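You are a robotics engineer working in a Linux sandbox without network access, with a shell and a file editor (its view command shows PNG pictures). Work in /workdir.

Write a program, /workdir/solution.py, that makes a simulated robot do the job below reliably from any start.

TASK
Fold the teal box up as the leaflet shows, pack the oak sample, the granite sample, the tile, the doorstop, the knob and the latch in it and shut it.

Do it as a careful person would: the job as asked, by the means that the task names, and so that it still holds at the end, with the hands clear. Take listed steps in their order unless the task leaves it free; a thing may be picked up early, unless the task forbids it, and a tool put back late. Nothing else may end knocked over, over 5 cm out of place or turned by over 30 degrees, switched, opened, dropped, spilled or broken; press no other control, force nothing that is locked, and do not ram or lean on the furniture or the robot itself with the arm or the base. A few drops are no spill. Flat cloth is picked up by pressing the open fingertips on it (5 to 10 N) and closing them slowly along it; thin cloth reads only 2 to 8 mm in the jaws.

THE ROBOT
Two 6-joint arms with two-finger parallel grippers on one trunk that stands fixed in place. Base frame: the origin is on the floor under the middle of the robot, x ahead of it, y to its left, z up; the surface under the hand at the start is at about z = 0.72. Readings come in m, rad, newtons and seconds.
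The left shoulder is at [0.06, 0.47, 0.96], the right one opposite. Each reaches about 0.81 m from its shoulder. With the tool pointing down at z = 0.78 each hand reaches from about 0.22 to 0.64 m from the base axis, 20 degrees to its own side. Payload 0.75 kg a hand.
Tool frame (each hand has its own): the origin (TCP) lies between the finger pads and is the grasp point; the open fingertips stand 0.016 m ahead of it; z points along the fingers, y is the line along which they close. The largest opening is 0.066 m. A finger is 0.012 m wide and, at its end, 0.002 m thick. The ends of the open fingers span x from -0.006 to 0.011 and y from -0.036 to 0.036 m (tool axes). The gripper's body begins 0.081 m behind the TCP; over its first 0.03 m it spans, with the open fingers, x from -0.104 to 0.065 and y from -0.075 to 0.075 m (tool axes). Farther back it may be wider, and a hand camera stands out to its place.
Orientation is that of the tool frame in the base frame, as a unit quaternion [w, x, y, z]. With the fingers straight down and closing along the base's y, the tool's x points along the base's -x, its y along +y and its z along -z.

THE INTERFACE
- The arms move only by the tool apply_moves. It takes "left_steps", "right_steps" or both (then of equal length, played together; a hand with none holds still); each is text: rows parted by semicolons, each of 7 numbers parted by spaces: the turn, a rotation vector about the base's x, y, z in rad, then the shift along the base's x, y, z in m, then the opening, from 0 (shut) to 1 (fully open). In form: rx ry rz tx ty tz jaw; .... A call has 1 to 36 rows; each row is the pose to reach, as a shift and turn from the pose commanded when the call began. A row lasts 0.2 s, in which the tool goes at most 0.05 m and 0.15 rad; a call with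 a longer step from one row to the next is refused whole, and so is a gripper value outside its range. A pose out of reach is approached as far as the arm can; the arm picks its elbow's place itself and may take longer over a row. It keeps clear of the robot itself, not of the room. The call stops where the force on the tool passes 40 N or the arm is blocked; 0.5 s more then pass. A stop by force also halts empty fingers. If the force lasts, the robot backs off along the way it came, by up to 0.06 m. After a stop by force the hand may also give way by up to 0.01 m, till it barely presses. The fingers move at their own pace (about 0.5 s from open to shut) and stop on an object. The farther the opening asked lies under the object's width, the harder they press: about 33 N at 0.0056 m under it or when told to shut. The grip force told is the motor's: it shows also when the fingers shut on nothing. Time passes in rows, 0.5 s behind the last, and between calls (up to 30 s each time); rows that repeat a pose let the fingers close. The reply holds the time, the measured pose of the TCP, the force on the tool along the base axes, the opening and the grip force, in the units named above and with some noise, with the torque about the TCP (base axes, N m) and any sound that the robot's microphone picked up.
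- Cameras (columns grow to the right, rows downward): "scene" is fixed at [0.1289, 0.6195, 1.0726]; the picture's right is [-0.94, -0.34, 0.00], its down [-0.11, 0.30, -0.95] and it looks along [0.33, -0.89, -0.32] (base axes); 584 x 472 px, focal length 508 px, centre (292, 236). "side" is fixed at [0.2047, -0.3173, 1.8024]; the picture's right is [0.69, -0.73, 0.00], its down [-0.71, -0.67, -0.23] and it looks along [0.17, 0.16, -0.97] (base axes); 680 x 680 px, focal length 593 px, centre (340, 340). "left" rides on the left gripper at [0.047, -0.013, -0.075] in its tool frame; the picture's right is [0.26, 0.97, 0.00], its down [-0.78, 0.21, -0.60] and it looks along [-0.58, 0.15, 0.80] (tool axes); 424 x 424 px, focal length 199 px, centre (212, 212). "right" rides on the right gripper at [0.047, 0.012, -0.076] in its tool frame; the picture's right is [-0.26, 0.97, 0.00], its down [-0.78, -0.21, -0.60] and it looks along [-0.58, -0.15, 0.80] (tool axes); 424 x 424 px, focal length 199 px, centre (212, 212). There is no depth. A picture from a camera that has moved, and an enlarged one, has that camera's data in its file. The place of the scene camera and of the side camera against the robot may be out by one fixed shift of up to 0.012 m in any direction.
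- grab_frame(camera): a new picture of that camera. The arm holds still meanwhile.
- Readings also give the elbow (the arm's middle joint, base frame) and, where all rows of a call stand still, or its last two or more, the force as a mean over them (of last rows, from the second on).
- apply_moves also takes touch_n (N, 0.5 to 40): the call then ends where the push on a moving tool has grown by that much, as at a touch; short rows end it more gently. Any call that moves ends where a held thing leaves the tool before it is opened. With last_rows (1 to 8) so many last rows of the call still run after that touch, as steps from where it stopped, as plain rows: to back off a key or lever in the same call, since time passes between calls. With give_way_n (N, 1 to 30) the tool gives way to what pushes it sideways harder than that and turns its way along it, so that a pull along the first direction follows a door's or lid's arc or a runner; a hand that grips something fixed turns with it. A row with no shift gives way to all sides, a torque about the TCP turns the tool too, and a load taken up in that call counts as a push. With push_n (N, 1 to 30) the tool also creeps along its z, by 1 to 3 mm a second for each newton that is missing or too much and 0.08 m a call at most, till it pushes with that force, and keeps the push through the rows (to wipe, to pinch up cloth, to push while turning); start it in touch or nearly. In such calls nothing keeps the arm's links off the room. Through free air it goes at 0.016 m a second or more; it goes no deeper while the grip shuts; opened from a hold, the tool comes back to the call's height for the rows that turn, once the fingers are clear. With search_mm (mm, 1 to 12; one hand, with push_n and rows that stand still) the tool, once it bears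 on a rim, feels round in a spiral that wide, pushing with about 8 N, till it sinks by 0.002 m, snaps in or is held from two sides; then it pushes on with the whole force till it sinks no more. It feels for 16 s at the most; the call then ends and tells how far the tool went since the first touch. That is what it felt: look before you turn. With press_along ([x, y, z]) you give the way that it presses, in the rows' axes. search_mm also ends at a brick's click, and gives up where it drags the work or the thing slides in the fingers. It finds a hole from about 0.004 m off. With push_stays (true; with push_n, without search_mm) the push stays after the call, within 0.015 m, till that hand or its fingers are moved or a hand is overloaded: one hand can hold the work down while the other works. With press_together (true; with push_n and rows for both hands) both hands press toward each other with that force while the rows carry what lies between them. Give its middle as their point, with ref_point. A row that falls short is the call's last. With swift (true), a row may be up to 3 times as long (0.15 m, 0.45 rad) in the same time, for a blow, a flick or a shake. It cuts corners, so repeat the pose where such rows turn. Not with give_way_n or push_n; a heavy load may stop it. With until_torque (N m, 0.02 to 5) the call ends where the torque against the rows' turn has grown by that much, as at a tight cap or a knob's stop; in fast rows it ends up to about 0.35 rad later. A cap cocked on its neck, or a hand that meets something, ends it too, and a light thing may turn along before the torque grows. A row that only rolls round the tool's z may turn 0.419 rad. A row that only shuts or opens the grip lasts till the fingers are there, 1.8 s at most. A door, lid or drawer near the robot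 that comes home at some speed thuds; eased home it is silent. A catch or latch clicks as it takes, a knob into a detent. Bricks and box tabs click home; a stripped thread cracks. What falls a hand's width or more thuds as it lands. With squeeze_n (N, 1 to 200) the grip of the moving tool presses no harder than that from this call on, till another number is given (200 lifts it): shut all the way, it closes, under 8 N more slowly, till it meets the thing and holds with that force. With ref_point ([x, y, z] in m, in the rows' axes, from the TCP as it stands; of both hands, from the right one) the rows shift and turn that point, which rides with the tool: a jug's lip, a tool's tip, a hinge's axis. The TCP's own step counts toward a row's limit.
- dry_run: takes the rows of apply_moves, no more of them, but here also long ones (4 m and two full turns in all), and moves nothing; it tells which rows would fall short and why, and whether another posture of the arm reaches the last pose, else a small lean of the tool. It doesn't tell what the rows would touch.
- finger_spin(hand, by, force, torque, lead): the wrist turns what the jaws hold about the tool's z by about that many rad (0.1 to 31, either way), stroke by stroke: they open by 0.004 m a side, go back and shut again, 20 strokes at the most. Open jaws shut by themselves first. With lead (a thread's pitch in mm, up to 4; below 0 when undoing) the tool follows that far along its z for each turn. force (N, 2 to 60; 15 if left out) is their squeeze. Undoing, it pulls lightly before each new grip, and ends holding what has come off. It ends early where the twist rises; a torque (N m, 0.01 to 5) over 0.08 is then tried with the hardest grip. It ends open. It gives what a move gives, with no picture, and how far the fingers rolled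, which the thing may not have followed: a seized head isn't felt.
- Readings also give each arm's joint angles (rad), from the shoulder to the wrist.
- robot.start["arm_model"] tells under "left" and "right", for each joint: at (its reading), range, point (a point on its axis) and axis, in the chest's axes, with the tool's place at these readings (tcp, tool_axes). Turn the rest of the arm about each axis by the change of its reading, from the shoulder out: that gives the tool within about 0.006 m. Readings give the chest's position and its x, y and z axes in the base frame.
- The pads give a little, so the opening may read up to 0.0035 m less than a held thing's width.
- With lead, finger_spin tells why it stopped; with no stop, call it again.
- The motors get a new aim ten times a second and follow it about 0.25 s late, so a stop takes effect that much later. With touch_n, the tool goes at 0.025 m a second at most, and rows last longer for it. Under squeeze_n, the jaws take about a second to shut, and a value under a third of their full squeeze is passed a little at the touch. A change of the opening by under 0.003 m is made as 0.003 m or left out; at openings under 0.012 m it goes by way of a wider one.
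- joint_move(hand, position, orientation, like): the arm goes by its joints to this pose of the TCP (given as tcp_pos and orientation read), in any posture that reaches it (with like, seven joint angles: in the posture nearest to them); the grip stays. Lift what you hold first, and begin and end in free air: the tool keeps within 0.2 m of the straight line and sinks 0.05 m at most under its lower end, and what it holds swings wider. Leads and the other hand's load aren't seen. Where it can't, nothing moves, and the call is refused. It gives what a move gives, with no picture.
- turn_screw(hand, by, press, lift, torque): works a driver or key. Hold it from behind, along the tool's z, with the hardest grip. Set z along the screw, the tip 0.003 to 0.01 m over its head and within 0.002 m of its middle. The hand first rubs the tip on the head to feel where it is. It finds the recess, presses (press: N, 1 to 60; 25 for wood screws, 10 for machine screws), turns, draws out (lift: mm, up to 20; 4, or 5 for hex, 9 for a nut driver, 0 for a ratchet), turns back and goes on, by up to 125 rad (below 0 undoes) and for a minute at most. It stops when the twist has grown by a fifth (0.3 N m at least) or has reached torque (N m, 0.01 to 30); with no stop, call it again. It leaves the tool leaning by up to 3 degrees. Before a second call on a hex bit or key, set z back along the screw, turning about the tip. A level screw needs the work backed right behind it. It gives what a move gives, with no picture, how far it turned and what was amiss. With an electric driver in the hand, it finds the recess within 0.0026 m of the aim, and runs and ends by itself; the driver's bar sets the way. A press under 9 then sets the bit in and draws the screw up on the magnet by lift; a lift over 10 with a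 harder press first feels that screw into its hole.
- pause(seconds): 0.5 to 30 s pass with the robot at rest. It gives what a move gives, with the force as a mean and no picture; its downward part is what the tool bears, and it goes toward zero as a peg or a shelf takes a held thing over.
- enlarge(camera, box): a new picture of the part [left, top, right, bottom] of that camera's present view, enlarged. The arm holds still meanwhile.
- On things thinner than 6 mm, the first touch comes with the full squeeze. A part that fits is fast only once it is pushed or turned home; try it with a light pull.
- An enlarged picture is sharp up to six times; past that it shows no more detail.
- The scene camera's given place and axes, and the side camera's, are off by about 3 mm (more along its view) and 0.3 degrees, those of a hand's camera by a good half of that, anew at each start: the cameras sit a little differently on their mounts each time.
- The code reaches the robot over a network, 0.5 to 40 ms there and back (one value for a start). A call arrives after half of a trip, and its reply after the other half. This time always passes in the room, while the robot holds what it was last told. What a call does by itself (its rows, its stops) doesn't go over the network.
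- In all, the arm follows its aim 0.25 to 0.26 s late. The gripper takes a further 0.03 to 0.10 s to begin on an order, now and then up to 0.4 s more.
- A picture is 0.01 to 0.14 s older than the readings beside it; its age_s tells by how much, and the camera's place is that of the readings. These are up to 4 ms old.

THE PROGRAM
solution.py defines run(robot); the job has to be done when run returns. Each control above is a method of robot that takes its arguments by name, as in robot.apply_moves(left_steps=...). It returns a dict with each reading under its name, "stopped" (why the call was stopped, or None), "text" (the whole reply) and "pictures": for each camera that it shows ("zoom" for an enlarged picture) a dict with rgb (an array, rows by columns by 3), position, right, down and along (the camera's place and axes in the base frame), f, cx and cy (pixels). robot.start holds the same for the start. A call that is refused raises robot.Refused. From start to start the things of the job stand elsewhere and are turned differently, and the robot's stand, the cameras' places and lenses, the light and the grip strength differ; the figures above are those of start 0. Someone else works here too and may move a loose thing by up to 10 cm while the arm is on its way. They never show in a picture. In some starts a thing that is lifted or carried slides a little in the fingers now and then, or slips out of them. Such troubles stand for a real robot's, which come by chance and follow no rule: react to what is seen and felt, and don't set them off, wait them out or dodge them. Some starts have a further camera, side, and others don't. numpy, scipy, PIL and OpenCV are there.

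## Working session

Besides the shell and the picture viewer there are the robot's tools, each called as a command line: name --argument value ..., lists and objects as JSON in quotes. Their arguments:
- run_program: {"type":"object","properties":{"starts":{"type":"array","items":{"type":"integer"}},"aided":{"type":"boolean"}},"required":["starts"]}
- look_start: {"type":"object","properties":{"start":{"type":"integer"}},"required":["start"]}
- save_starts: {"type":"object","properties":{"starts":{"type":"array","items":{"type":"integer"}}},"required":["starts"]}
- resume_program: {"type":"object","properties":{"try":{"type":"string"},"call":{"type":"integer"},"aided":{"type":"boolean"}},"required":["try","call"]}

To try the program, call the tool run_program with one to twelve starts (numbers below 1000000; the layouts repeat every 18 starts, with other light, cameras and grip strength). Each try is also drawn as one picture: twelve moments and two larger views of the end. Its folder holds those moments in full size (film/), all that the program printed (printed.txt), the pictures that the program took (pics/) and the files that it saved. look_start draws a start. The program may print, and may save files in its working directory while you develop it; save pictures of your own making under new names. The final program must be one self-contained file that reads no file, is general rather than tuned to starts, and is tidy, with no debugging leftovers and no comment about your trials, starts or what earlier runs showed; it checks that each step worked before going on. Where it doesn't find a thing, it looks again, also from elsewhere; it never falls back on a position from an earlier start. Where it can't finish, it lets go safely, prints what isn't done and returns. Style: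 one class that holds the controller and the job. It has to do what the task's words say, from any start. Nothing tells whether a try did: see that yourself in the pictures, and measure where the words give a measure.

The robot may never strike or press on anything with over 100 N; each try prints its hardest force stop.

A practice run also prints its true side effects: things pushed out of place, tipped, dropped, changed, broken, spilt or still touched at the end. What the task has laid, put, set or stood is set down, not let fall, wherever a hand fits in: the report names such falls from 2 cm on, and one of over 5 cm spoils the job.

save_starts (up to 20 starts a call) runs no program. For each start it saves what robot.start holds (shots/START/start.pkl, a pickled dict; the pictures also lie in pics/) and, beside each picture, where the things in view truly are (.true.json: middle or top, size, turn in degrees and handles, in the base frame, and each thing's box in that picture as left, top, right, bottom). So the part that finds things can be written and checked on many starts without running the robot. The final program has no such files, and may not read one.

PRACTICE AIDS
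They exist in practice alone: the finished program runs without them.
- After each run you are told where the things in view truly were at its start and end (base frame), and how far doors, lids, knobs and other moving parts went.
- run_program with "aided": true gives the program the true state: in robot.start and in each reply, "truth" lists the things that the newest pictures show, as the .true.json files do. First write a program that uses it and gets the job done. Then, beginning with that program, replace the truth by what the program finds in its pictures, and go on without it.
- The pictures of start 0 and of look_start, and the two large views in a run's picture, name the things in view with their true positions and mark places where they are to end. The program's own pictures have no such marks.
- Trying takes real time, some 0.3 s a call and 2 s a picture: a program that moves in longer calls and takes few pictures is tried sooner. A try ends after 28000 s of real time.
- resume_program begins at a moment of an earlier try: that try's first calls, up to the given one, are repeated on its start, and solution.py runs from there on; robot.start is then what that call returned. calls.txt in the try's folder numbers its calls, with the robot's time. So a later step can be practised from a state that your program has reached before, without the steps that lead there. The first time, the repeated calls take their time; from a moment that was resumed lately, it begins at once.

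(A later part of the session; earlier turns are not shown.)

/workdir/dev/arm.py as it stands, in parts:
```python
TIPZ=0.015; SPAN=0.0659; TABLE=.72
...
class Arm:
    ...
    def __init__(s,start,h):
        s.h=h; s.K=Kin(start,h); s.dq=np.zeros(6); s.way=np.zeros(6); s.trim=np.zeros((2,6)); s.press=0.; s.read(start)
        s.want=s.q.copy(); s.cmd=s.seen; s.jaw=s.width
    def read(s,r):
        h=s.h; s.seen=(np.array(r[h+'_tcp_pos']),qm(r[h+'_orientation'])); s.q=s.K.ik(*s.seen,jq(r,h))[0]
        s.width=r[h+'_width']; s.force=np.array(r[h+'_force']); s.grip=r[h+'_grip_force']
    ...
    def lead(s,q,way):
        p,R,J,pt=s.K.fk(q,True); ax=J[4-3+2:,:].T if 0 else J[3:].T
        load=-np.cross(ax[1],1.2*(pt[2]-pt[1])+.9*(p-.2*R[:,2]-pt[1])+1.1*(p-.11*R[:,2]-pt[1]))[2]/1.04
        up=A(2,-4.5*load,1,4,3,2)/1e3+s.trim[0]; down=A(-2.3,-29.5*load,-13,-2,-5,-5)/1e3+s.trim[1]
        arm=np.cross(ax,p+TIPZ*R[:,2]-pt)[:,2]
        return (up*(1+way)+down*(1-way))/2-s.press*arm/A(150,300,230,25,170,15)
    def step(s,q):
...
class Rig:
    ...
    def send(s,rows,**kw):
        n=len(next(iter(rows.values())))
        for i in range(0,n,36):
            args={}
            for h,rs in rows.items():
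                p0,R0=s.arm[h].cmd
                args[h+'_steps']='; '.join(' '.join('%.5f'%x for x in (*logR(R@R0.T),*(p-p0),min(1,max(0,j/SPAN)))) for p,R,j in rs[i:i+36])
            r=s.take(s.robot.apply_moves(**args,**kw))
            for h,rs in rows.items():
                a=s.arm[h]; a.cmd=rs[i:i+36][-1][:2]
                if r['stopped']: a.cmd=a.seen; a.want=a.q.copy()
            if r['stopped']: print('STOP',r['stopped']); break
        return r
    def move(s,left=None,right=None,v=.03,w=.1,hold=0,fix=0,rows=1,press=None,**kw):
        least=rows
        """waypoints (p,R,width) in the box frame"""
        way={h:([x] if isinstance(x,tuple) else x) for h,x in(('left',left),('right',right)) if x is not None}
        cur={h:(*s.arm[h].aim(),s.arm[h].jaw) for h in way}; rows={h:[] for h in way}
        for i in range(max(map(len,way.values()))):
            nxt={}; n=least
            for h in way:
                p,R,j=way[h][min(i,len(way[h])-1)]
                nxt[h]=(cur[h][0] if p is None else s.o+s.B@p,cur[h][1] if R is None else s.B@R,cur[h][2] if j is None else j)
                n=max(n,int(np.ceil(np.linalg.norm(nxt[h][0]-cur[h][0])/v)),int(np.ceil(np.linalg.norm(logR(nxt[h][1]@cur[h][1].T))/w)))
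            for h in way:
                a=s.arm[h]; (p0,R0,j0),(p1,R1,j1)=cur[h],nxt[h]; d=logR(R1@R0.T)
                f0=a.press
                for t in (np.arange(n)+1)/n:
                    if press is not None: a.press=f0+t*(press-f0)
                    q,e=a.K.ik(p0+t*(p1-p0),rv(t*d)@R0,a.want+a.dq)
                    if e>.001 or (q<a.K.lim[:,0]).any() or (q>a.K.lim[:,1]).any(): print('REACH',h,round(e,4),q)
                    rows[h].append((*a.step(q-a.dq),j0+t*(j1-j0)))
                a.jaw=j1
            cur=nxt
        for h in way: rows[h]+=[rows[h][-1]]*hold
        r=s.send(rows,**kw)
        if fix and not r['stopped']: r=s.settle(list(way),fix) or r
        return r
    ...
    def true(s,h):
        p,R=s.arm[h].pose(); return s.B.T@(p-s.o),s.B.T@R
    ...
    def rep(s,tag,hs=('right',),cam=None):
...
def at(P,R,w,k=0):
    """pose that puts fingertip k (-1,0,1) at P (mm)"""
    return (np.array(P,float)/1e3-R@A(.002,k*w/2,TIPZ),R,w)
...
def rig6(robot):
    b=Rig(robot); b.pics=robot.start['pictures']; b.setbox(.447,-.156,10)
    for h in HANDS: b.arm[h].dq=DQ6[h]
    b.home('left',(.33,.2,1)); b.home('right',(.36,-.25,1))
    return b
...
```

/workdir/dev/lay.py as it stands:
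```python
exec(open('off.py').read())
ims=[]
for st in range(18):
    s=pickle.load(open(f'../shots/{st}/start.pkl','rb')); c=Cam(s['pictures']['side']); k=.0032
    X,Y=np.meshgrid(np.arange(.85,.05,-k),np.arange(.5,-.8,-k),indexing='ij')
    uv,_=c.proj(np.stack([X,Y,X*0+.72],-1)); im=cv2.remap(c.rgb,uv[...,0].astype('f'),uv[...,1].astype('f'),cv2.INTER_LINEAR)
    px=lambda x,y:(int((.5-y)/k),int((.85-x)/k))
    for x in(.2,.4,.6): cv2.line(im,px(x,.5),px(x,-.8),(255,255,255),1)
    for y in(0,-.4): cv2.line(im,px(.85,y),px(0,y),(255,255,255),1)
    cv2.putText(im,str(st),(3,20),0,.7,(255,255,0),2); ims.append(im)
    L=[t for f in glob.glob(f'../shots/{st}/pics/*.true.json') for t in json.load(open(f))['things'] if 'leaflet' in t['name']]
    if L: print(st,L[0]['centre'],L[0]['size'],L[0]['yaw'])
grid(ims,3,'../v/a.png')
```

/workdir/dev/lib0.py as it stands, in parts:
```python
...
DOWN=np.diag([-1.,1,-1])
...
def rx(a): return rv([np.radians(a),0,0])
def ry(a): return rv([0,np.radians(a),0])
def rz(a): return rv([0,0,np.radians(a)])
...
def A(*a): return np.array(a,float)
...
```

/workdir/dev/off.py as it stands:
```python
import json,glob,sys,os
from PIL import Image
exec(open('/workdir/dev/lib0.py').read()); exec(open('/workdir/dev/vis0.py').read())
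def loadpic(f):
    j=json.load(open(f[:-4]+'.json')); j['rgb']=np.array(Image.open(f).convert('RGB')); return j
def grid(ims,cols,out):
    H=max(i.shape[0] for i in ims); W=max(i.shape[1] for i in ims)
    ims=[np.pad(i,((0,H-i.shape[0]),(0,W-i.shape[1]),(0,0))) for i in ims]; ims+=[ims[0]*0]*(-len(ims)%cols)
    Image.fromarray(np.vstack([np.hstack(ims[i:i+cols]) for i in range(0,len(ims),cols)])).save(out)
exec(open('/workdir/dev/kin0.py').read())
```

```bash
cd /workdir/dev; python3 lay.py
```

```text
4 [0.637, -0.347, 0.853] [0.42, 0.193, 0.265] -91.0
```

View /workdir/v/a.png

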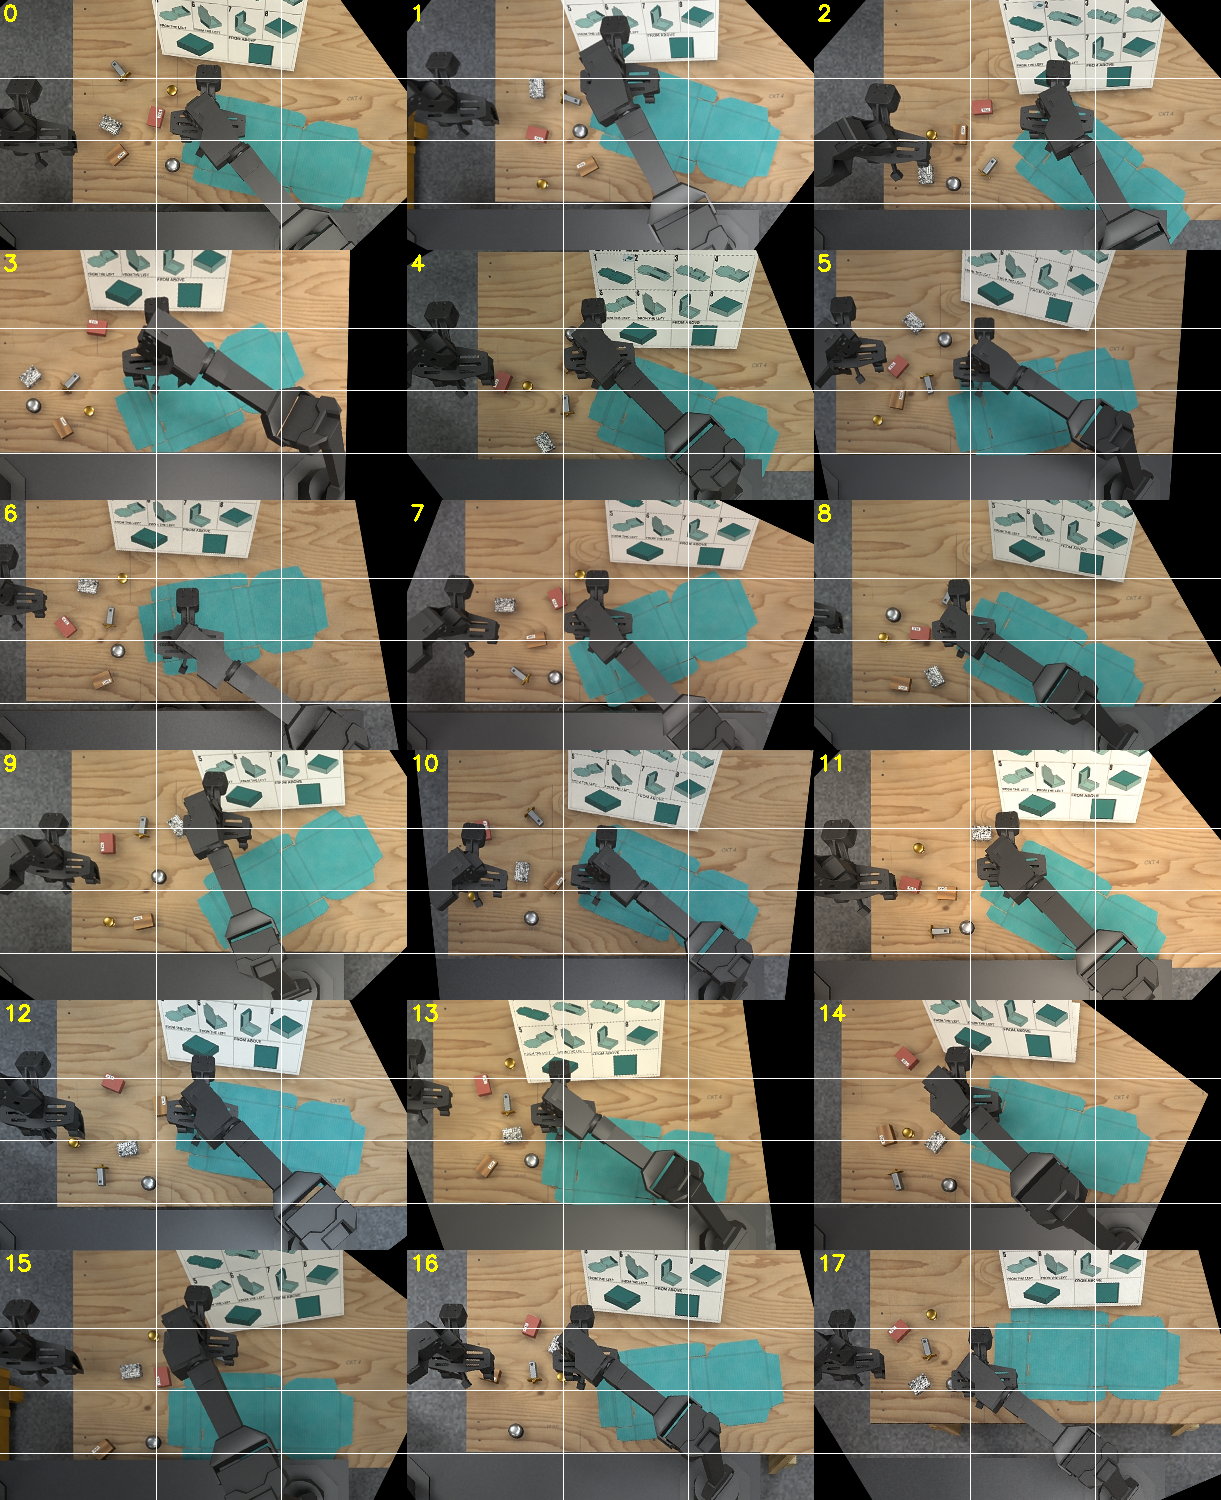

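```bash
cd /workdir/dev
python3 - <<'E'
s=open('arm.py').read()
s=s.replace("s.press=0.;","s.press=np.zeros(3);")
s=s.replace("""        arm=np.cross(ax,p+TIPZ*R[:,2]-pt)[:,2]
        return (up*(1+way)+down*(1-way))/2-s.press*arm/A(150,300,230,25,170,15)""","""        return (up*(1+way)+down*(1-way))/2+np.cross(ax,p+TIPZ*R[:,2]-pt)@s.press/A(150,300,230,25,170,15)""")
s=s.replace("if press is not None: a.press=f0+t*(press-f0)","if press is not None: a.press=f0+t*((A(0,0,-press) if np.isscalar(press) else s.B@A(*press))-f0)")
s=s.replace("if r['stopped']: a.cmd=a.seen; a.want=a.q.copy()","if r['stopped']: a.cmd=a.seen; a.want=a.q.copy(); a.press=np.zeros(3)")
s=s.replace("            if r['stopped']: print('STOP',r['stopped']); break","            if 'short' in r['text']: print('SHORT',[l for l in r['text'].split('\\n') if 'short' in l][0][:200])\n            if r['stopped']: print('STOP',r['stopped'][:90]); break")
open('arm.py','w').write(s)
E
cat > e18.py <<'E'
def run(robot):
    b=rig6(robot); a=b.arm['right']
    RL=rx(-35)@rz(90)@DOWN
    b.move(left=[at((0,150,150),RL,.066),at((0,60,25),RL,.066)],fix=1)
    b.move(left=at((0,60,9),RL,.066),v=.005); b.rep('L',('left',))
    b.move(left=at((0,60,8),RL,.066),press=22,rows=4); b.rep('L',('left',))
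    R0=rx(15)@rz(90)@DOWN   # tool y = -X ; k=+1 outer finger
    Y=-10
    def P(x,z,w=65.9,wg=None,t=-4): 
        p,R,_=at((x,Y,z),ry(t)@R0,(wg or w)/1e3,1); return p,R,w/1e3
    b.move(right=[P(-149,80),P(-149,6)],fix=2)
    b.move(right=P(-149,0),press=5,rows=4); b.rep('z')
    b.move(right=P(-149,0,0,65.9),squeeze_n=5); b.rep('sq w%.1f'%(a.width*1e3))
    w=a.width*1e3
    b.move(right=P(-145.5,0,0,w),press=(12,0,0),squeeze_n=8,rows=3); b.rep('sq w%.1f'%(a.width*1e3))
    for th in(5,10,15,20,30,40):
        c,s_=np.cos(np.radians(th)),np.sin(np.radians(th))
        b.move(right=P(-96.5-49*c,49*s_,0,a.width*1e3),press=(13,0,min(th*.3,6)),v=.004); b.rep('th%d w%.1f'%(th,a.width*1e3))
        if a.width<.01: break
E
./mk lib0.py kin0.py arm.py e18.py
```

```text
(no output)
```

run_program --starts '[6]' --aided true

```text
start 6: the program ran to its end; ended at 29 s after 15 calls; force stops 0; side effects: sb box is still touched; picture: runs/028_start6/film.png
truly, at the start (base frame, m): teal box middle [0.447, -0.156, 0.721], turned -170.0 degrees; oak sample middle [0.268, 0.173, 0.729], turned -67.0 degrees; teal box inside top [0.447, -0.158, 0.723], turned -170.0 degrees; granite sample middle [0.565, 0.218, 0.729], turned -100.0 degrees; tile middle [0.437, 0.289, 0.729], turned 39.0 degrees; doorstop middle [0.36, 0.123, 0.731], turned -65.0 degrees; knob middle [0.588, 0.107, 0.731], turned -72.0 degrees; latch middle [0.464, 0.148, 0.73], turned 172.0 degrees; teal box right front ear middle [0.306, -0.051, 0.721], turned to -0.0 degrees (shut 90.0, open 0.0); teal box right side middle [0.327, -0.177, 0.721], turned to 0.0 degrees (shut 90.0, open 0.0); teal box front wall middle [0.425, -0.032, 0.721], turned to -0.0 degrees (shut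 90.0, open 0.0); teal box wall top middle [0.421, -0.004, 0.721], turned to -0.0 degrees (shut 90.0, open 0.0); teal box inner wall middle [0.416, 0.023, 0.721], turned to 0.0 degrees (shut 90.0, open 0.0); teal box right back ear middle [0.349, -0.301, 0.721], turned to 0.0 degrees (shut 90.0, open 0.0); teal box back wall middle [0.468, -0.281, 0.721], turned to -0.0 degrees (shut 90.0, open 0.0); teal box left front ear middle [0.544, -0.01, 0.721], turned to -0.0 degrees (shut 90.0, open 0.0)
truly, at the end (base frame, m): teal box middle [0.455, -0.156, 0.721], turned -169.0 degrees; oak sample middle [0.268, 0.173, 0.729], turned -67.0 degrees; teal box inside top [0.455, -0.157, 0.723], turned -169.0 degrees; granite sample middle [0.565, 0.218, 0.729], turned -100.0 degrees; tile middle [0.437, 0.289, 0.729], turned 39.0 degrees; doorstop middle [0.36, 0.123, 0.731], turned -65.0 degrees; knob middle [0.588, 0.107, 0.731], turned -72.0 degrees; latch middle [0.464, 0.148, 0.73], turned 172.0 degrees; teal box right side middle [0.336, -0.179, 0.722], turned to 1.2 degrees (shut 90.0, open 0.0); teal box front wall middle [0.431, -0.032, 0.722], turned to 0.1 degrees (shut 90.0, open 0.0); teal box wall top middle [0.426, -0.004, 0.722], turned to -0.0 degrees (shut 90.0, open 0.0); teal box inner wall middle [0.421, 0.023, 0.722], turned to -0.0 degrees (shut 90.0, open 0.0); teal box right back ear middle [0.36, -0.302, 0.722], turned to 0.0 degrees (shut 90.0, open 0.0); teal box right front ear middle [0.312, -0.053, 0.722], turned to 0.0 degrees (shut 90.0, open 0.0); teal box left front ear middle [0.55, -0.008, 0.722], turned to 0.0 degrees (shut 90.0, open 0.0); teal box left side middle [0.574, -0.133, 0.722], turned to 0.0 degrees (shut 90.0, open 0.0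)
truly, parts that move: teal box right front ear turns from 90 (shut) to 0 (open) degrees: -0 at the start, -0 to -0 on the way, 0 at the end; teal box right side turns from 90 (shut) to 0 (open) degrees: 0 at the start, 0 to 2.8 on the way, 1.2 at the end; teal box front wall turns from 90 (shut) to 0 (open) degrees: -0 at the start, -0 to 0.1 on the way, 0.1 at the end; teal box wall top turns from 90 (shut) to 0 (open) degrees: -0 at the start, -0 to -0 on the way, -0 at the end; teal box inner wall turns from 90 (shut) to 0 (open) degrees: 0 at the start, 0 to 0 on the way, -0 at the end; teal box right back ear turns from 90 (shut) to 0 (open) degrees: 0 at the start, 0 to 0 on the way, 0 at the end; teal box back wall turns from 90 (shut) to 0 (open) degrees: -0 at the start, -0 to -0 on the way, 0 at the end; teal box left front ear turns from 90 (shut) to 0 (open) degrees: -0 at the start, -0 to -0 on the way, 0 at the end
[L] l tips [[33.5, 58.2, 12.5], [-32.4, 58.5, 12.4]] e=[ 0.6 -1.6  3.4] F=[-5.  7.  6.] g=0.0 {}[([1.0, -2.0, 1.0], 0, 0)]
[L] l tips [[33.7, 57.9, 12.2], [-32.2, 57.8, 11.6]] e=[ 0.7 -2.1  3.9] F=[-5.  9. 28.] g=0.1 {}[([1.0, -2.0, 1.0], 0, 0)]
[z] r tips [[-83.7, -9.2, 6.6], [-149.4, -9.9, 2.0]] e=[-0.4  0.4  2. ] F=[-3. -5. 15.] g=0.1 {}[([1.0, -2.0, 1.0], 0, 0)]
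[sq w59.9] r tips [[-89.5, -8.8, 5.2], [-149.3, -9.5, 1.6]] e=[-3.1  0.8  1.1] F=[-8. -7. 20.] g=3.0 {}[([1.0, -2.0, 1.0], 0, 0)]
[sq w54.8] r tips [[-85.6, -7.2, 7.1], [-140.2, -8.1, 2.8]] e=[2.6 2.3 2.8] F=[-12.  -5.   3.] g=5.1 {}[([4.0, -3.0, 1.0], 0, 0)]
[th5 w47.0] r tips [[-89.2, -8.4, 9.0], [-136.1, -8.2, 5.3]] e=[5.2 1.6 1. ] F=[-4. -0. -5.] g=3.3 {'right side': 2.8}[([7.0, -1.0, 2.0], 1, 0)]
[th10 w29.7] r tips [[-89.9, -8.6, 20.6], [-119.4, -8.0, 17.3]] e=[16.   1.5  8.7] F=[ 2.  1. -4.] g=0.0 {'right side': 1.2}[([8.0, -1.0, 1.0], 1, 0)]
[th15 w7.3] r tips [[-105.8, -8.0, 24.4], [-113.1, -7.7, 23.6]] e=[18.9  1.9 10.1] F=[ 3.  2. -3.] g=0.0 {'right side': 1.2}[([8.0, -1.0, 1.0], 1, 0)]
```

```bash
cd /workdir/dev; cat > items.py <<'E'
exec(open('off.py').read())
for st in range(18):
    T={}
    for f in glob.glob(f'../shots/{st}/pics/*.true.json'):
        for t in json.load(open(f))['things']: T[t['name']]=t
    L=sorted([(t['centre'][1],t['centre'][0],n[:2]) for n,t in T.items() if n in('oak sample','granite sample','tile','doorstop','knob','latch')])
    b=T['teal box']
    print(st,'box %.2f %.2f %d |'%(*b['centre'][:2],(b['yaw']+360)%360-180),' '.join('%s(%.2f,%.2f)'%(n,x,y) for y,x,n in L))
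E
python3 items.py; python3 - <<'E'
import pickle,numpy as np
s=pickle.load(open('/workdir/shots/6/start.pkl','rb'))
m=s['arm_model']['right']
for k in m: print(k,np.round(np.array(m[k]),3).tolist())
E
```

```text
0 box 0.38 -0.29 -12 | do(0.32,-0.05) kn(0.56,-0.05) ti(0.47,0.00) la(0.62,0.12) oa(0.35,0.12) gr(0.45,0.14)
1 box 0.47 -0.30 -17 | oa(0.31,-0.08) do(0.42,-0.06) la(0.52,-0.02) kn(0.25,0.06) ti(0.41,0.08) gr(0.56,0.08)
2 box 0.33 -0.36 -38 | la(0.31,-0.07) ti(0.50,-0.05) oa(0.42,0.02) do(0.26,0.04) kn(0.42,0.11) gr(0.29,0.13)
3 box 0.37 -0.09 22 | ti(0.59,0.18) kn(0.33,0.21) la(0.42,0.27) oa(0.28,0.29) do(0.35,0.39) gr(0.44,0.39)
4 box 0.34 -0.31 -20 | do(0.58,-0.04) oa(0.49,-0.03) la(0.35,-0.02) gr(0.24,0.05) kn(0.41,0.10) ti(0.43,0.19)
5 box 0.34 -0.16 13 | do(0.56,0.07) la(0.42,0.12) gr(0.61,0.17) ti(0.48,0.22) oa(0.37,0.22) kn(0.30,0.28)
6 box 0.45 -0.16 10 | kn(0.59,0.11) do(0.36,0.12) la(0.46,0.15) oa(0.27,0.17) gr(0.56,0.22) ti(0.44,0.29)
7 box 0.37 -0.23 23 | kn(0.60,-0.05) ti(0.53,0.02) do(0.28,0.03) oa(0.40,0.09) la(0.28,0.14) gr(0.51,0.19)
8 box 0.37 -0.18 -27 | la(0.55,0.06) gr(0.29,0.10) ti(0.42,0.15) oa(0.26,0.21) do(0.48,0.23) kn(0.41,0.26)
9 box 0.38 -0.35 29 | gr(0.59,-0.07) do(0.43,-0.01) oa(0.29,0.04) la(0.59,0.04) kn(0.29,0.14) ti(0.54,0.15)
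10 box 0.43 -0.24 -23 | oa(0.43,0.03) la(0.64,0.09) do(0.32,0.10) gr(0.46,0.13) ti(0.59,0.26) kn(0.39,0.28)
11 box 0.36 -0.25 -29 | gr(0.58,-0.04) do(0.28,0.01) oa(0.39,0.07) la(0.27,0.10) kn(0.53,0.16) ti(0.42,0.19)
12 box 0.44 -0.28 -9 | oa(0.52,-0.02) do(0.27,0.02) gr(0.38,0.09) ti(0.59,0.14) la(0.30,0.17) kn(0.40,0.26)
13 box 0.33 -0.14 -7 | do(0.33,0.10) gr(0.41,0.16) kn(0.64,0.17) la(0.51,0.18) oa(0.31,0.24) ti(0.57,0.26)
14 box 0.43 -0.18 -15 | do(0.26,0.07) gr(0.39,0.11) kn(0.42,0.20) ti(0.66,0.20) la(0.27,0.23) oa(0.41,0.27)
15 box 0.31 -0.24 -1 | la(0.50,-0.20) ti(0.44,-0.02) kn(0.57,0.00) do(0.23,0.01) gr(0.46,0.08) oa(0.21,0.17)
16 box 0.40 -0.31 7 | kn(0.44,0.01) gr(0.54,0.02) la(0.45,0.10) ti(0.60,0.11) do(0.27,0.16) oa(0.45,0.24)
17 box 0.52 -0.28 -2 | oa(0.41,-0.03) do(0.42,0.05) kn(0.64,0.12) la(0.53,0.13) gr(0.42,0.16) ti(0.59,0.22)
at [0.926, 0.374, 0.0, 1.249, 0.001, 1.536, 0.921]
range [[-3.054, 3.054], [-1.815, 1.222], [0.0, 0.0], [0.035, 3.107], [-3.054, 3.054], [-1.833, 2.199], [-3.054, 3.054]]
point [[0.06, -0.47, -0.048], [0.06, -0.47, 0.0], [0.06, -0.47, 0.0], [0.159, -0.338, 0.258], [0.279, -0.178, 0.247], [0.339, -0.099, 0.242], [0.338, -0.1, 0.137]]
axis [[0.0, 0.0, 1.0], [-0.799, 0.601, 0.0], [0.0, 0.0, 0.0], [-0.799, 0.601, 0.0], [0.6, 0.798, -0.052], [-0.799, 0.601, 0.001], [-0.011, -0.014, -1.0]]Traceback (most recent call last):
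    return bound(*args, **kwds)
numpy._core._exceptions._UFuncOutputCastingError: Cannot cast ufunc 'multiply' output from dtype('float64') to dtype('bool') with casting rule 'same_kind'

During handling of the above exception, another exception occurred:

Traceback (most recent call last):
  File "<stdin>", line 4, in <module>
numpy._core._exceptions._UFuncOutputCastingError: Cannot cast ufunc 'multiply' output from dtype('float64') to dtype('bool') with casting rule 'same_kind'
```

```bash
cd /workdir; ls dev; ls runs | tail -5
```

```text
arm.py
cal_005_start24.pkl
cal_005_start6.pkl
e1.py
e10.py
e11.py
e12.py
e13.py
e14.py
e15.py
e16.py
e17.py
e18.py
e2.py
e3.py
e4.py
e5.py
e6.py
e7.py
e8.py
e9.py
fitfr.py
fitk.py
items.py
kin0.py
last
lay.py
lib0.py
lib1.py
mk
mont.py
off.py
st6.py
vis0.py
ws.py
024_start6
025_start6
026_start6
027_start6
028_start6
```

```bash
cd /workdir/dev; cat lib0.py kin0.py arm.py
```

```text
import numpy as np, pickle, time
from scipy.spatial.transform import Rotation as Rot
np.set_printoptions(precision=4, suppress=True, linewidth=200)
DOWN=np.diag([-1.,1,-1])
def rv(v): return Rot.from_rotvec(v).as_matrix()
def rx(a): return rv([np.radians(a),0,0])
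def ry(a): return rv([0,np.radians(a),0])
def rz(a): return rv([0,0,np.radians(a)])
def logR(R): return Rot.from_matrix(R).as_rotvec()
def qm(q): return Rot.from_quat([q[1],q[2],q[3],q[0]]).as_matrix()
def A(*a): return np.array(a,float)
class Bot:
    def __init__(s,robot):
        s.robot=robot; s.r=dict(robot.start); s.log=[]
        s.cmd={h:s.pose(h) for h in('left','right')}
        s.jaw={h:min(1,s.r[h+'_width']/0.0659) for h in('left','right')}
        s.truth={}; s.take(robot.start)
    def take(s,r):
        s.r.update(r)
        for t in r.get('truth',[]) or []: s.truth[t['name']]=t
        s.log.append({k:v for k,v in r.items() if k!='pictures'})
        return r
    def pose(s,h): return np.array(s.r[h+'_tcp_pos']),qm(s.r[h+'_orientation'])
    def go(s,left=None,right=None,v=0.03,w=0.12,hold=0,**kw):
        """lists of (p,R,jaw) waypoints, both hands in step"""
        way={h:([x] if isinstance(x,tuple) else x) for h,x in(('left',left),('right',right)) if x is not None}
        cur={h:(*s.cmd[h],s.jaw[h]) for h in way}; rows={h:[] for h in way}
        for i in range(max(len(x) for x in way.values())):
            nxt={}
            n=1
            for h in way:
                p,R,j=way[h][min(i,len(way[h])-1)]
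                p=cur[h][0] if p is None else np.array(p,float); R=cur[h][1] if R is None else R; j=cur[h][2] if j is None else j
                nxt[h]=(p,R,j)
                n=max(n,int(np.ceil(np.linalg.norm(p-cur[h][0])/v)),int(np.ceil(np.linalg.norm(logR(R@cur[h][1].T))/w)))
            for h in way:
                d=logR(nxt[h][1]@cur[h][1].T)
                for k in range(1,n+1):
                    t=k/n
                    rows[h].append((cur[h][0]+t*(nxt[h][0]-cur[h][0]),rv(t*d)@cur[h][1],cur[h][2]+t*(nxt[h][2]-cur[h][2])))
            cur=nxt
        for h in way: rows[h]+=[rows[h][-1]]*hold
        N=len(next(iter(rows.values())))
        for a in range(0,N,36):
            args={}
            for h in way:
                p0,R0=s.cmd[h]
                args[h+'_steps']='; '.join(' '.join('%.5f'%x for x in (*logR(R@R0.T),*(p-p0),j)) for p,R,j in rows[h][a:a+36])
            r=s.take(s.robot.apply_moves(**args,**kw))
            for h in way:
                p,R,j=rows[h][a:a+36][-1]; s.cmd[h]=(p,R); s.jaw[h]=j
            if r['stopped']:
                print('STOP',r['stopped'])
                for h in way: s.cmd[h]=s.pose(h)
                break
        return r
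    def show(s,tag='',hs=('left','right')):
        o=f"[{tag}] t={s.r['t']}"
        for h in hs:
            p,R=s.pose(h)
            o+=f" {h[0]}: p={p} e={np.round((p-s.cmd[h][0])*1000,1)} er={np.round(np.degrees(logR(R@s.cmd[h][1].T)),1)} F={s.r[h+'_force']} w={s.r[h+'_width']}"
        print(o)
    def angles(s,r=None):
        r=r or s.r
        print('    ',{t['name'][9:]:t['now'] for t in r.get('truth',[]) if 'now' in t},[(t['centre'],t['yaw'],t['tilt']) for t in r.get('truth',[]) if t['name']=='teal box'])
    def grab(s,c): return s.take(s.robot.grab_frame(camera=c))
    def zoom(s,c,box): return s.take(s.robot.enlarge(camera=c,box=[int(b) for b in box]))
    def zoom_at(s,c,P,half):
        pic=s.robot.start['pictures'][c] if c in s.robot.start['pictures'] else s.grab(c)['pictures'][c]
        d=np.array(P)-pic['position']; z=d@pic['along']
        u=pic['cx']+pic['f']*(d@pic['right'])/z; v=pic['cy']+pic['f']*(d@pic['down'])/z; k=pic['f']*half/z
        H,W=pic['rgb'].shape[:2]; kx=k*W/H
        u=np.clip(u,kx,W-kx); v=np.clip(v,k,H-k)
        return s.zoom(c,[u-kx,v-k,u+kx,v+k])
    def save(s): pickle.dump(s.log,open('log.pkl','wb'))
class Kin:
    def __init__(s,start,h):
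        m=start['arm_model'][h]; k=[0,1,3,4,5,6]
        C=np.array(start['chest axes'],float).T; c=np.array(start['chest position'],float)
        C=np.eye(3); c=A(0,0,.96)
        s.at=np.array(m['at'])[k]; s.lim=np.array(m['range'])[k]
        s.pt=np.array(m['point'])[k]@C.T+c; s.ax=np.array(m['axis'])[k]@C.T; s.ax/=np.linalg.norm(s.ax,axis=1,keepdims=True)
        s.p0=C@m['tcp']+c; s.R0=C@Rot.from_matrix(np.array(m['tool_axes']).T).as_matrix()
    def fk(s,q,full=False):
        Rs=Rot.from_rotvec(s.ax*(q-s.at)[:,None]).as_matrix(); R=np.eye(3); t=np.zeros(3); ax=np.empty((6,3)); pt=np.empty((6,3))
        for i in range(6):
            ax[i]=R@s.ax[i]; pt[i]=R@s.pt[i]+t
            R=R@Rs[i]; t=pt[i]-R@s.pt[i]
        p=R@s.p0+t
        if full: return p,R@s.R0,np.vstack([np.cross(ax,p-pt).T,ax.T]),pt
        return p,R@s.R0
    def ik(s,p,R,q):
        q=np.array(q,float)
        for _ in range(40):
            pp,RR,J,_=s.fk(q,True); e=np.r_[p-pp,logR(R@RR.T)]
            if abs(e).max()<2e-5: break
            d=np.linalg.solve(J.T@J+1e-5*np.eye(6),J.T@e); q=q+d*min(1,.4/abs(d).max())
        return q,np.linalg.norm(e[:3])+.2*np.linalg.norm(e[3:])
def jq(r,h): return np.array(r[h+'_joint angles'])[[0,1,3,4,5,6]]
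TIPZ=0.015; SPAN=0.0659; TABLE=.72
HANDS=('left','right')
class Arm:
    """one arm: its aim, its friction state and its calibration"""
    def __init__(s,start,h):
        s.h=h; s.K=Kin(start,h); s.dq=np.zeros(6); s.way=np.zeros(6); s.trim=np.zeros((2,6)); s.press=np.zeros(3); s.read(start)
        s.want=s.q.copy(); s.cmd=s.seen; s.jaw=s.width
    def read(s,r):
        h=s.h; s.seen=(np.array(r[h+'_tcp_pos']),qm(r[h+'_orientation'])); s.q=s.K.ik(*s.seen,jq(r,h))[0]
        s.width=r[h+'_width']; s.force=np.array(r[h+'_force']); s.grip=r[h+'_grip_force']
    def pose(s): return s.K.fk(s.q+s.dq)
    def aim(s): return s.K.fk(s.want+s.dq)
    def lead(s,q,way):
        p,R,J,pt=s.K.fk(q,True); ax=J[4-3+2:,:].T if 0 else J[3:].T
        load=-np.cross(ax[1],1.2*(pt[2]-pt[1])+.9*(p-.2*R[:,2]-pt[1])+1.1*(p-.11*R[:,2]-pt[1]))[2]/1.04
        up=A(2,-4.5*load,1,4,3,2)/1e3+s.trim[0]; down=A(-2.3,-29.5*load,-13,-2,-5,-5)/1e3+s.trim[1]
        return (up*(1+way)+down*(1-way))/2+np.cross(ax,p+TIPZ*R[:,2]-pt)@s.press/A(150,300,230,25,170,15)
    def step(s,q):
        s.way=np.clip(s.way+(q-s.want)/.0007,-1,1); s.want=q
        return s.K.fk(q+s.lead(q,s.way))
class Rig:
    def __init__(s,robot,start=None):
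        s.robot=robot; s.arm={h:Arm(start or robot.start,h) for h in HANDS}; s.truth={}; s.r={}; s.take(robot.start); s.setbox(0,0,0)
    def setbox(s,x,y,yaw): s.B=rz(yaw); s.o=A(x,y,TABLE); s.box=A(x,y,yaw)
    def take(s,r):
        s.r.update(r)
        for a in s.arm.values(): a.read(s.r)
        for t in r.get('truth',[]) or []: s.truth[t['name']]=t
        return r
    def home(s,h,p):
        a=s.arm[h]; q0=a.q; s.take(s.robot.joint_move(hand=h,position=list(p),orientation=[0,0,1,0])); a.cmd=(A(*p),DOWN); a.want=a.q.copy(); a.way=np.sign(a.q-q0)
    def send(s,rows,**kw):
        n=len(next(iter(rows.values())))
        for i in range(0,n,36):
            args={}
            for h,rs in rows.items():
                p0,R0=s.arm[h].cmd
                args[h+'_steps']='; '.join(' '.join('%.5f'%x for x in (*logR(R@R0.T),*(p-p0),min(1,max(0,j/SPAN)))) for p,R,j in rs[i:i+36])
            r=s.take(s.robot.apply_moves(**args,**kw))
            for h,rs in rows.items():
                a=s.arm[h]; a.cmd=rs[i:i+36][-1][:2]
                if r['stopped']: a.cmd=a.seen; a.want=a.q.copy(); a.press=np.zeros(3)
            if 'short' in r['text']: print('SHORT',[l for l in r['text'].split('\n') if 'short' in l][0][:200])
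            if r['stopped']: print('STOP',r['stopped'][:90]); break
        return r
    def move(s,left=None,right=None,v=.03,w=.1,hold=0,fix=0,rows=1,press=None,**kw):
        least=rows
        """waypoints (p,R,width) in the box frame"""
        way={h:([x] if isinstance(x,tuple) else x) for h,x in(('left',left),('right',right)) if x is not None}
        cur={h:(*s.arm[h].aim(),s.arm[h].jaw) for h in way}; rows={h:[] for h in way}
        for i in range(max(map(len,way.values()))):
            nxt={}; n=least
            for h in way:
                p,R,j=way[h][min(i,len(way[h])-1)]
                nxt[h]=(cur[h][0] if p is None else s.o+s.B@p,cur[h][1] if R is None else s.B@R,cur[h][2] if j is None else j)
                n=max(n,int(np.ceil(np.linalg.norm(nxt[h][0]-cur[h][0])/v)),int(np.ceil(np.linalg.norm(logR(nxt[h][1]@cur[h][1].T))/w)))
            for h in way:
                a=s.arm[h]; (p0,R0,j0),(p1,R1,j1)=cur[h],nxt[h]; d=logR(R1@R0.T)
                f0=a.press
                for t in (np.arange(n)+1)/n:
                    if press is not None: a.press=f0+t*((A(0,0,-press) if np.isscalar(press) else s.B@A(*press))-f0)
                    q,e=a.K.ik(p0+t*(p1-p0),rv(t*d)@R0,a.want+a.dq)
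                    if e>.001 or (q<a.K.lim[:,0]).any() or (q>a.K.lim[:,1]).any(): print('REACH',h,round(e,4),q)
                    rows[h].append((*a.step(q-a.dq),j0+t*(j1-j0)))
                a.jaw=j1
            cur=nxt
        for h in way: rows[h]+=[rows[h][-1]]*hold
        r=s.send(rows,**kw)
        if fix and not r['stopped']: r=s.settle(list(way),fix) or r
        return r
    def settle(s,hs,times=2,tol=.0012):
        r=None
        for _ in range(times):
            rows={}
            for h in hs:
                a=s.arm[h]; (p,R),(p1,R1)=a.pose(),a.aim()
                if np.linalg.norm(p+R[:,2]*TIPZ-p1-R1[:,2]*TIPZ)<tol and np.linalg.norm(logR(R@R1.T))<.015: continue
                e=a.want-a.q; big=abs(e)>A(1,.8,1,2.5,2,4)/1e3
                a.trim[(a.way<0)*1,np.arange(6)]+=np.clip(e,-.008,.008)*big*np.where(e*a.way>0,.9,.5)
                a.way=np.where(big,np.sign(e),a.way); rows[h]=[(*a.step(a.want),a.jaw)]
            if not rows: break
            r=s.send(rows)
        return r
    def true(s,h):
        p,R=s.arm[h].pose(); return s.B.T@(p-s.o),s.B.T@R
    def tips(s,h):
        p,R=s.true(h); w=s.arm[h].width/2
        return np.array([p+R@A(.002,k*w,TIPZ) for k in(-1,1)])
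    def grab(s,c): return s.take(s.robot.grab_frame(camera=c))
    def zoom_at(s,c,P,half):
        pic=s.pics[c] if c in ('scene','side') else s.grab(c)['pictures'][c]
        d=s.o+s.B@A(*P)-pic['position']; z=d@pic['along']
        u=pic['cx']+pic['f']*(d@pic['right'])/z; v=pic['cy']+pic['f']*(d@pic['down'])/z; k=pic['f']*half/z
        H,W=pic['rgb'].shape[:2]; kx=k*W/H
        u=np.clip(u,kx,W-kx); v=np.clip(v,k,H-k)
        return s.take(s.robot.enlarge(camera=c,box=[int(b) for b in(u-kx,v-k,u+kx,v+k)]))
    def rep(s,tag,hs=('right',),cam=None):
        if cam: s.grab(cam)
        o=f'[{tag}] '
        for h in hs:
            a=s.arm[h]; e=s.B.T@(a.pose()[0]-a.aim()[0])*1e3
            o+=f"{h[0]} tips {np.round(s.tips(h)*1e3,1).tolist()} e={np.round(e,1)} F={np.round(s.B.T@a.force,0)} g={a.grip} "
        T=s.r.get('truth',[])
        o+=str({t['name'][9:]:t['now'] for t in T if 'now' in t and abs(t['now'])>.25})+str([(np.round(s.B.T@(t['centre']-s.o)*1e3).tolist(),round((t['yaw']-s.box[2])%360-180),t['tilt']) for t in T if t['name']=='teal box'])
        if 'sound' in s.r['text']: o+=' '+[l for l in s.r['text'].split('\n') if 'sound' in l][0]
        print(o)
def at(P,R,w,k=0):
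    """pose that puts fingertip k (-1,0,1) at P (mm)"""
    return (np.array(P,float)/1e3-R@A(.002,k*w/2,TIPZ),R,w)
DQ6={'right':A(10.5,8.8,-12.1,-26,4.3,-4.3)/1e3,'left':A(3.6,-11.2,11.2,-15.5,-13.9,-2.6)/1e3}
def rig6(robot):
    b=Rig(robot); b.pics=robot.start['pictures']; b.setbox(.447,-.156,10)
    for h in HANDS: b.arm[h].dq=DQ6[h]
    b.home('left',(.33,.2,1)); b.home('right',(.36,-.25,1))
    return b
def again(robot):
    st=pickle.loads(START6); b=Rig(robot,dict(robot.start,arm_model=st['arm_model'])); b.pics=st['pictures']
    for h in HANDS:
        a=b.arm[h]; a.dq=DQ6[h]; p,R=a.seen; q=Rot.from_matrix(R).as_quat()
        b.take(robot.joint_move(hand=h,position=list(p+[0,0,.02]),orientation=list(q[[3,0,1,2]]))); a.cmd=(p+[0,0,.02],R); a.want=a.q.copy()
    return b
def rebox(b):
    T=b.truth['teal box']; b.setbox(*T['centre'][:2],T['yaw']+180)
```

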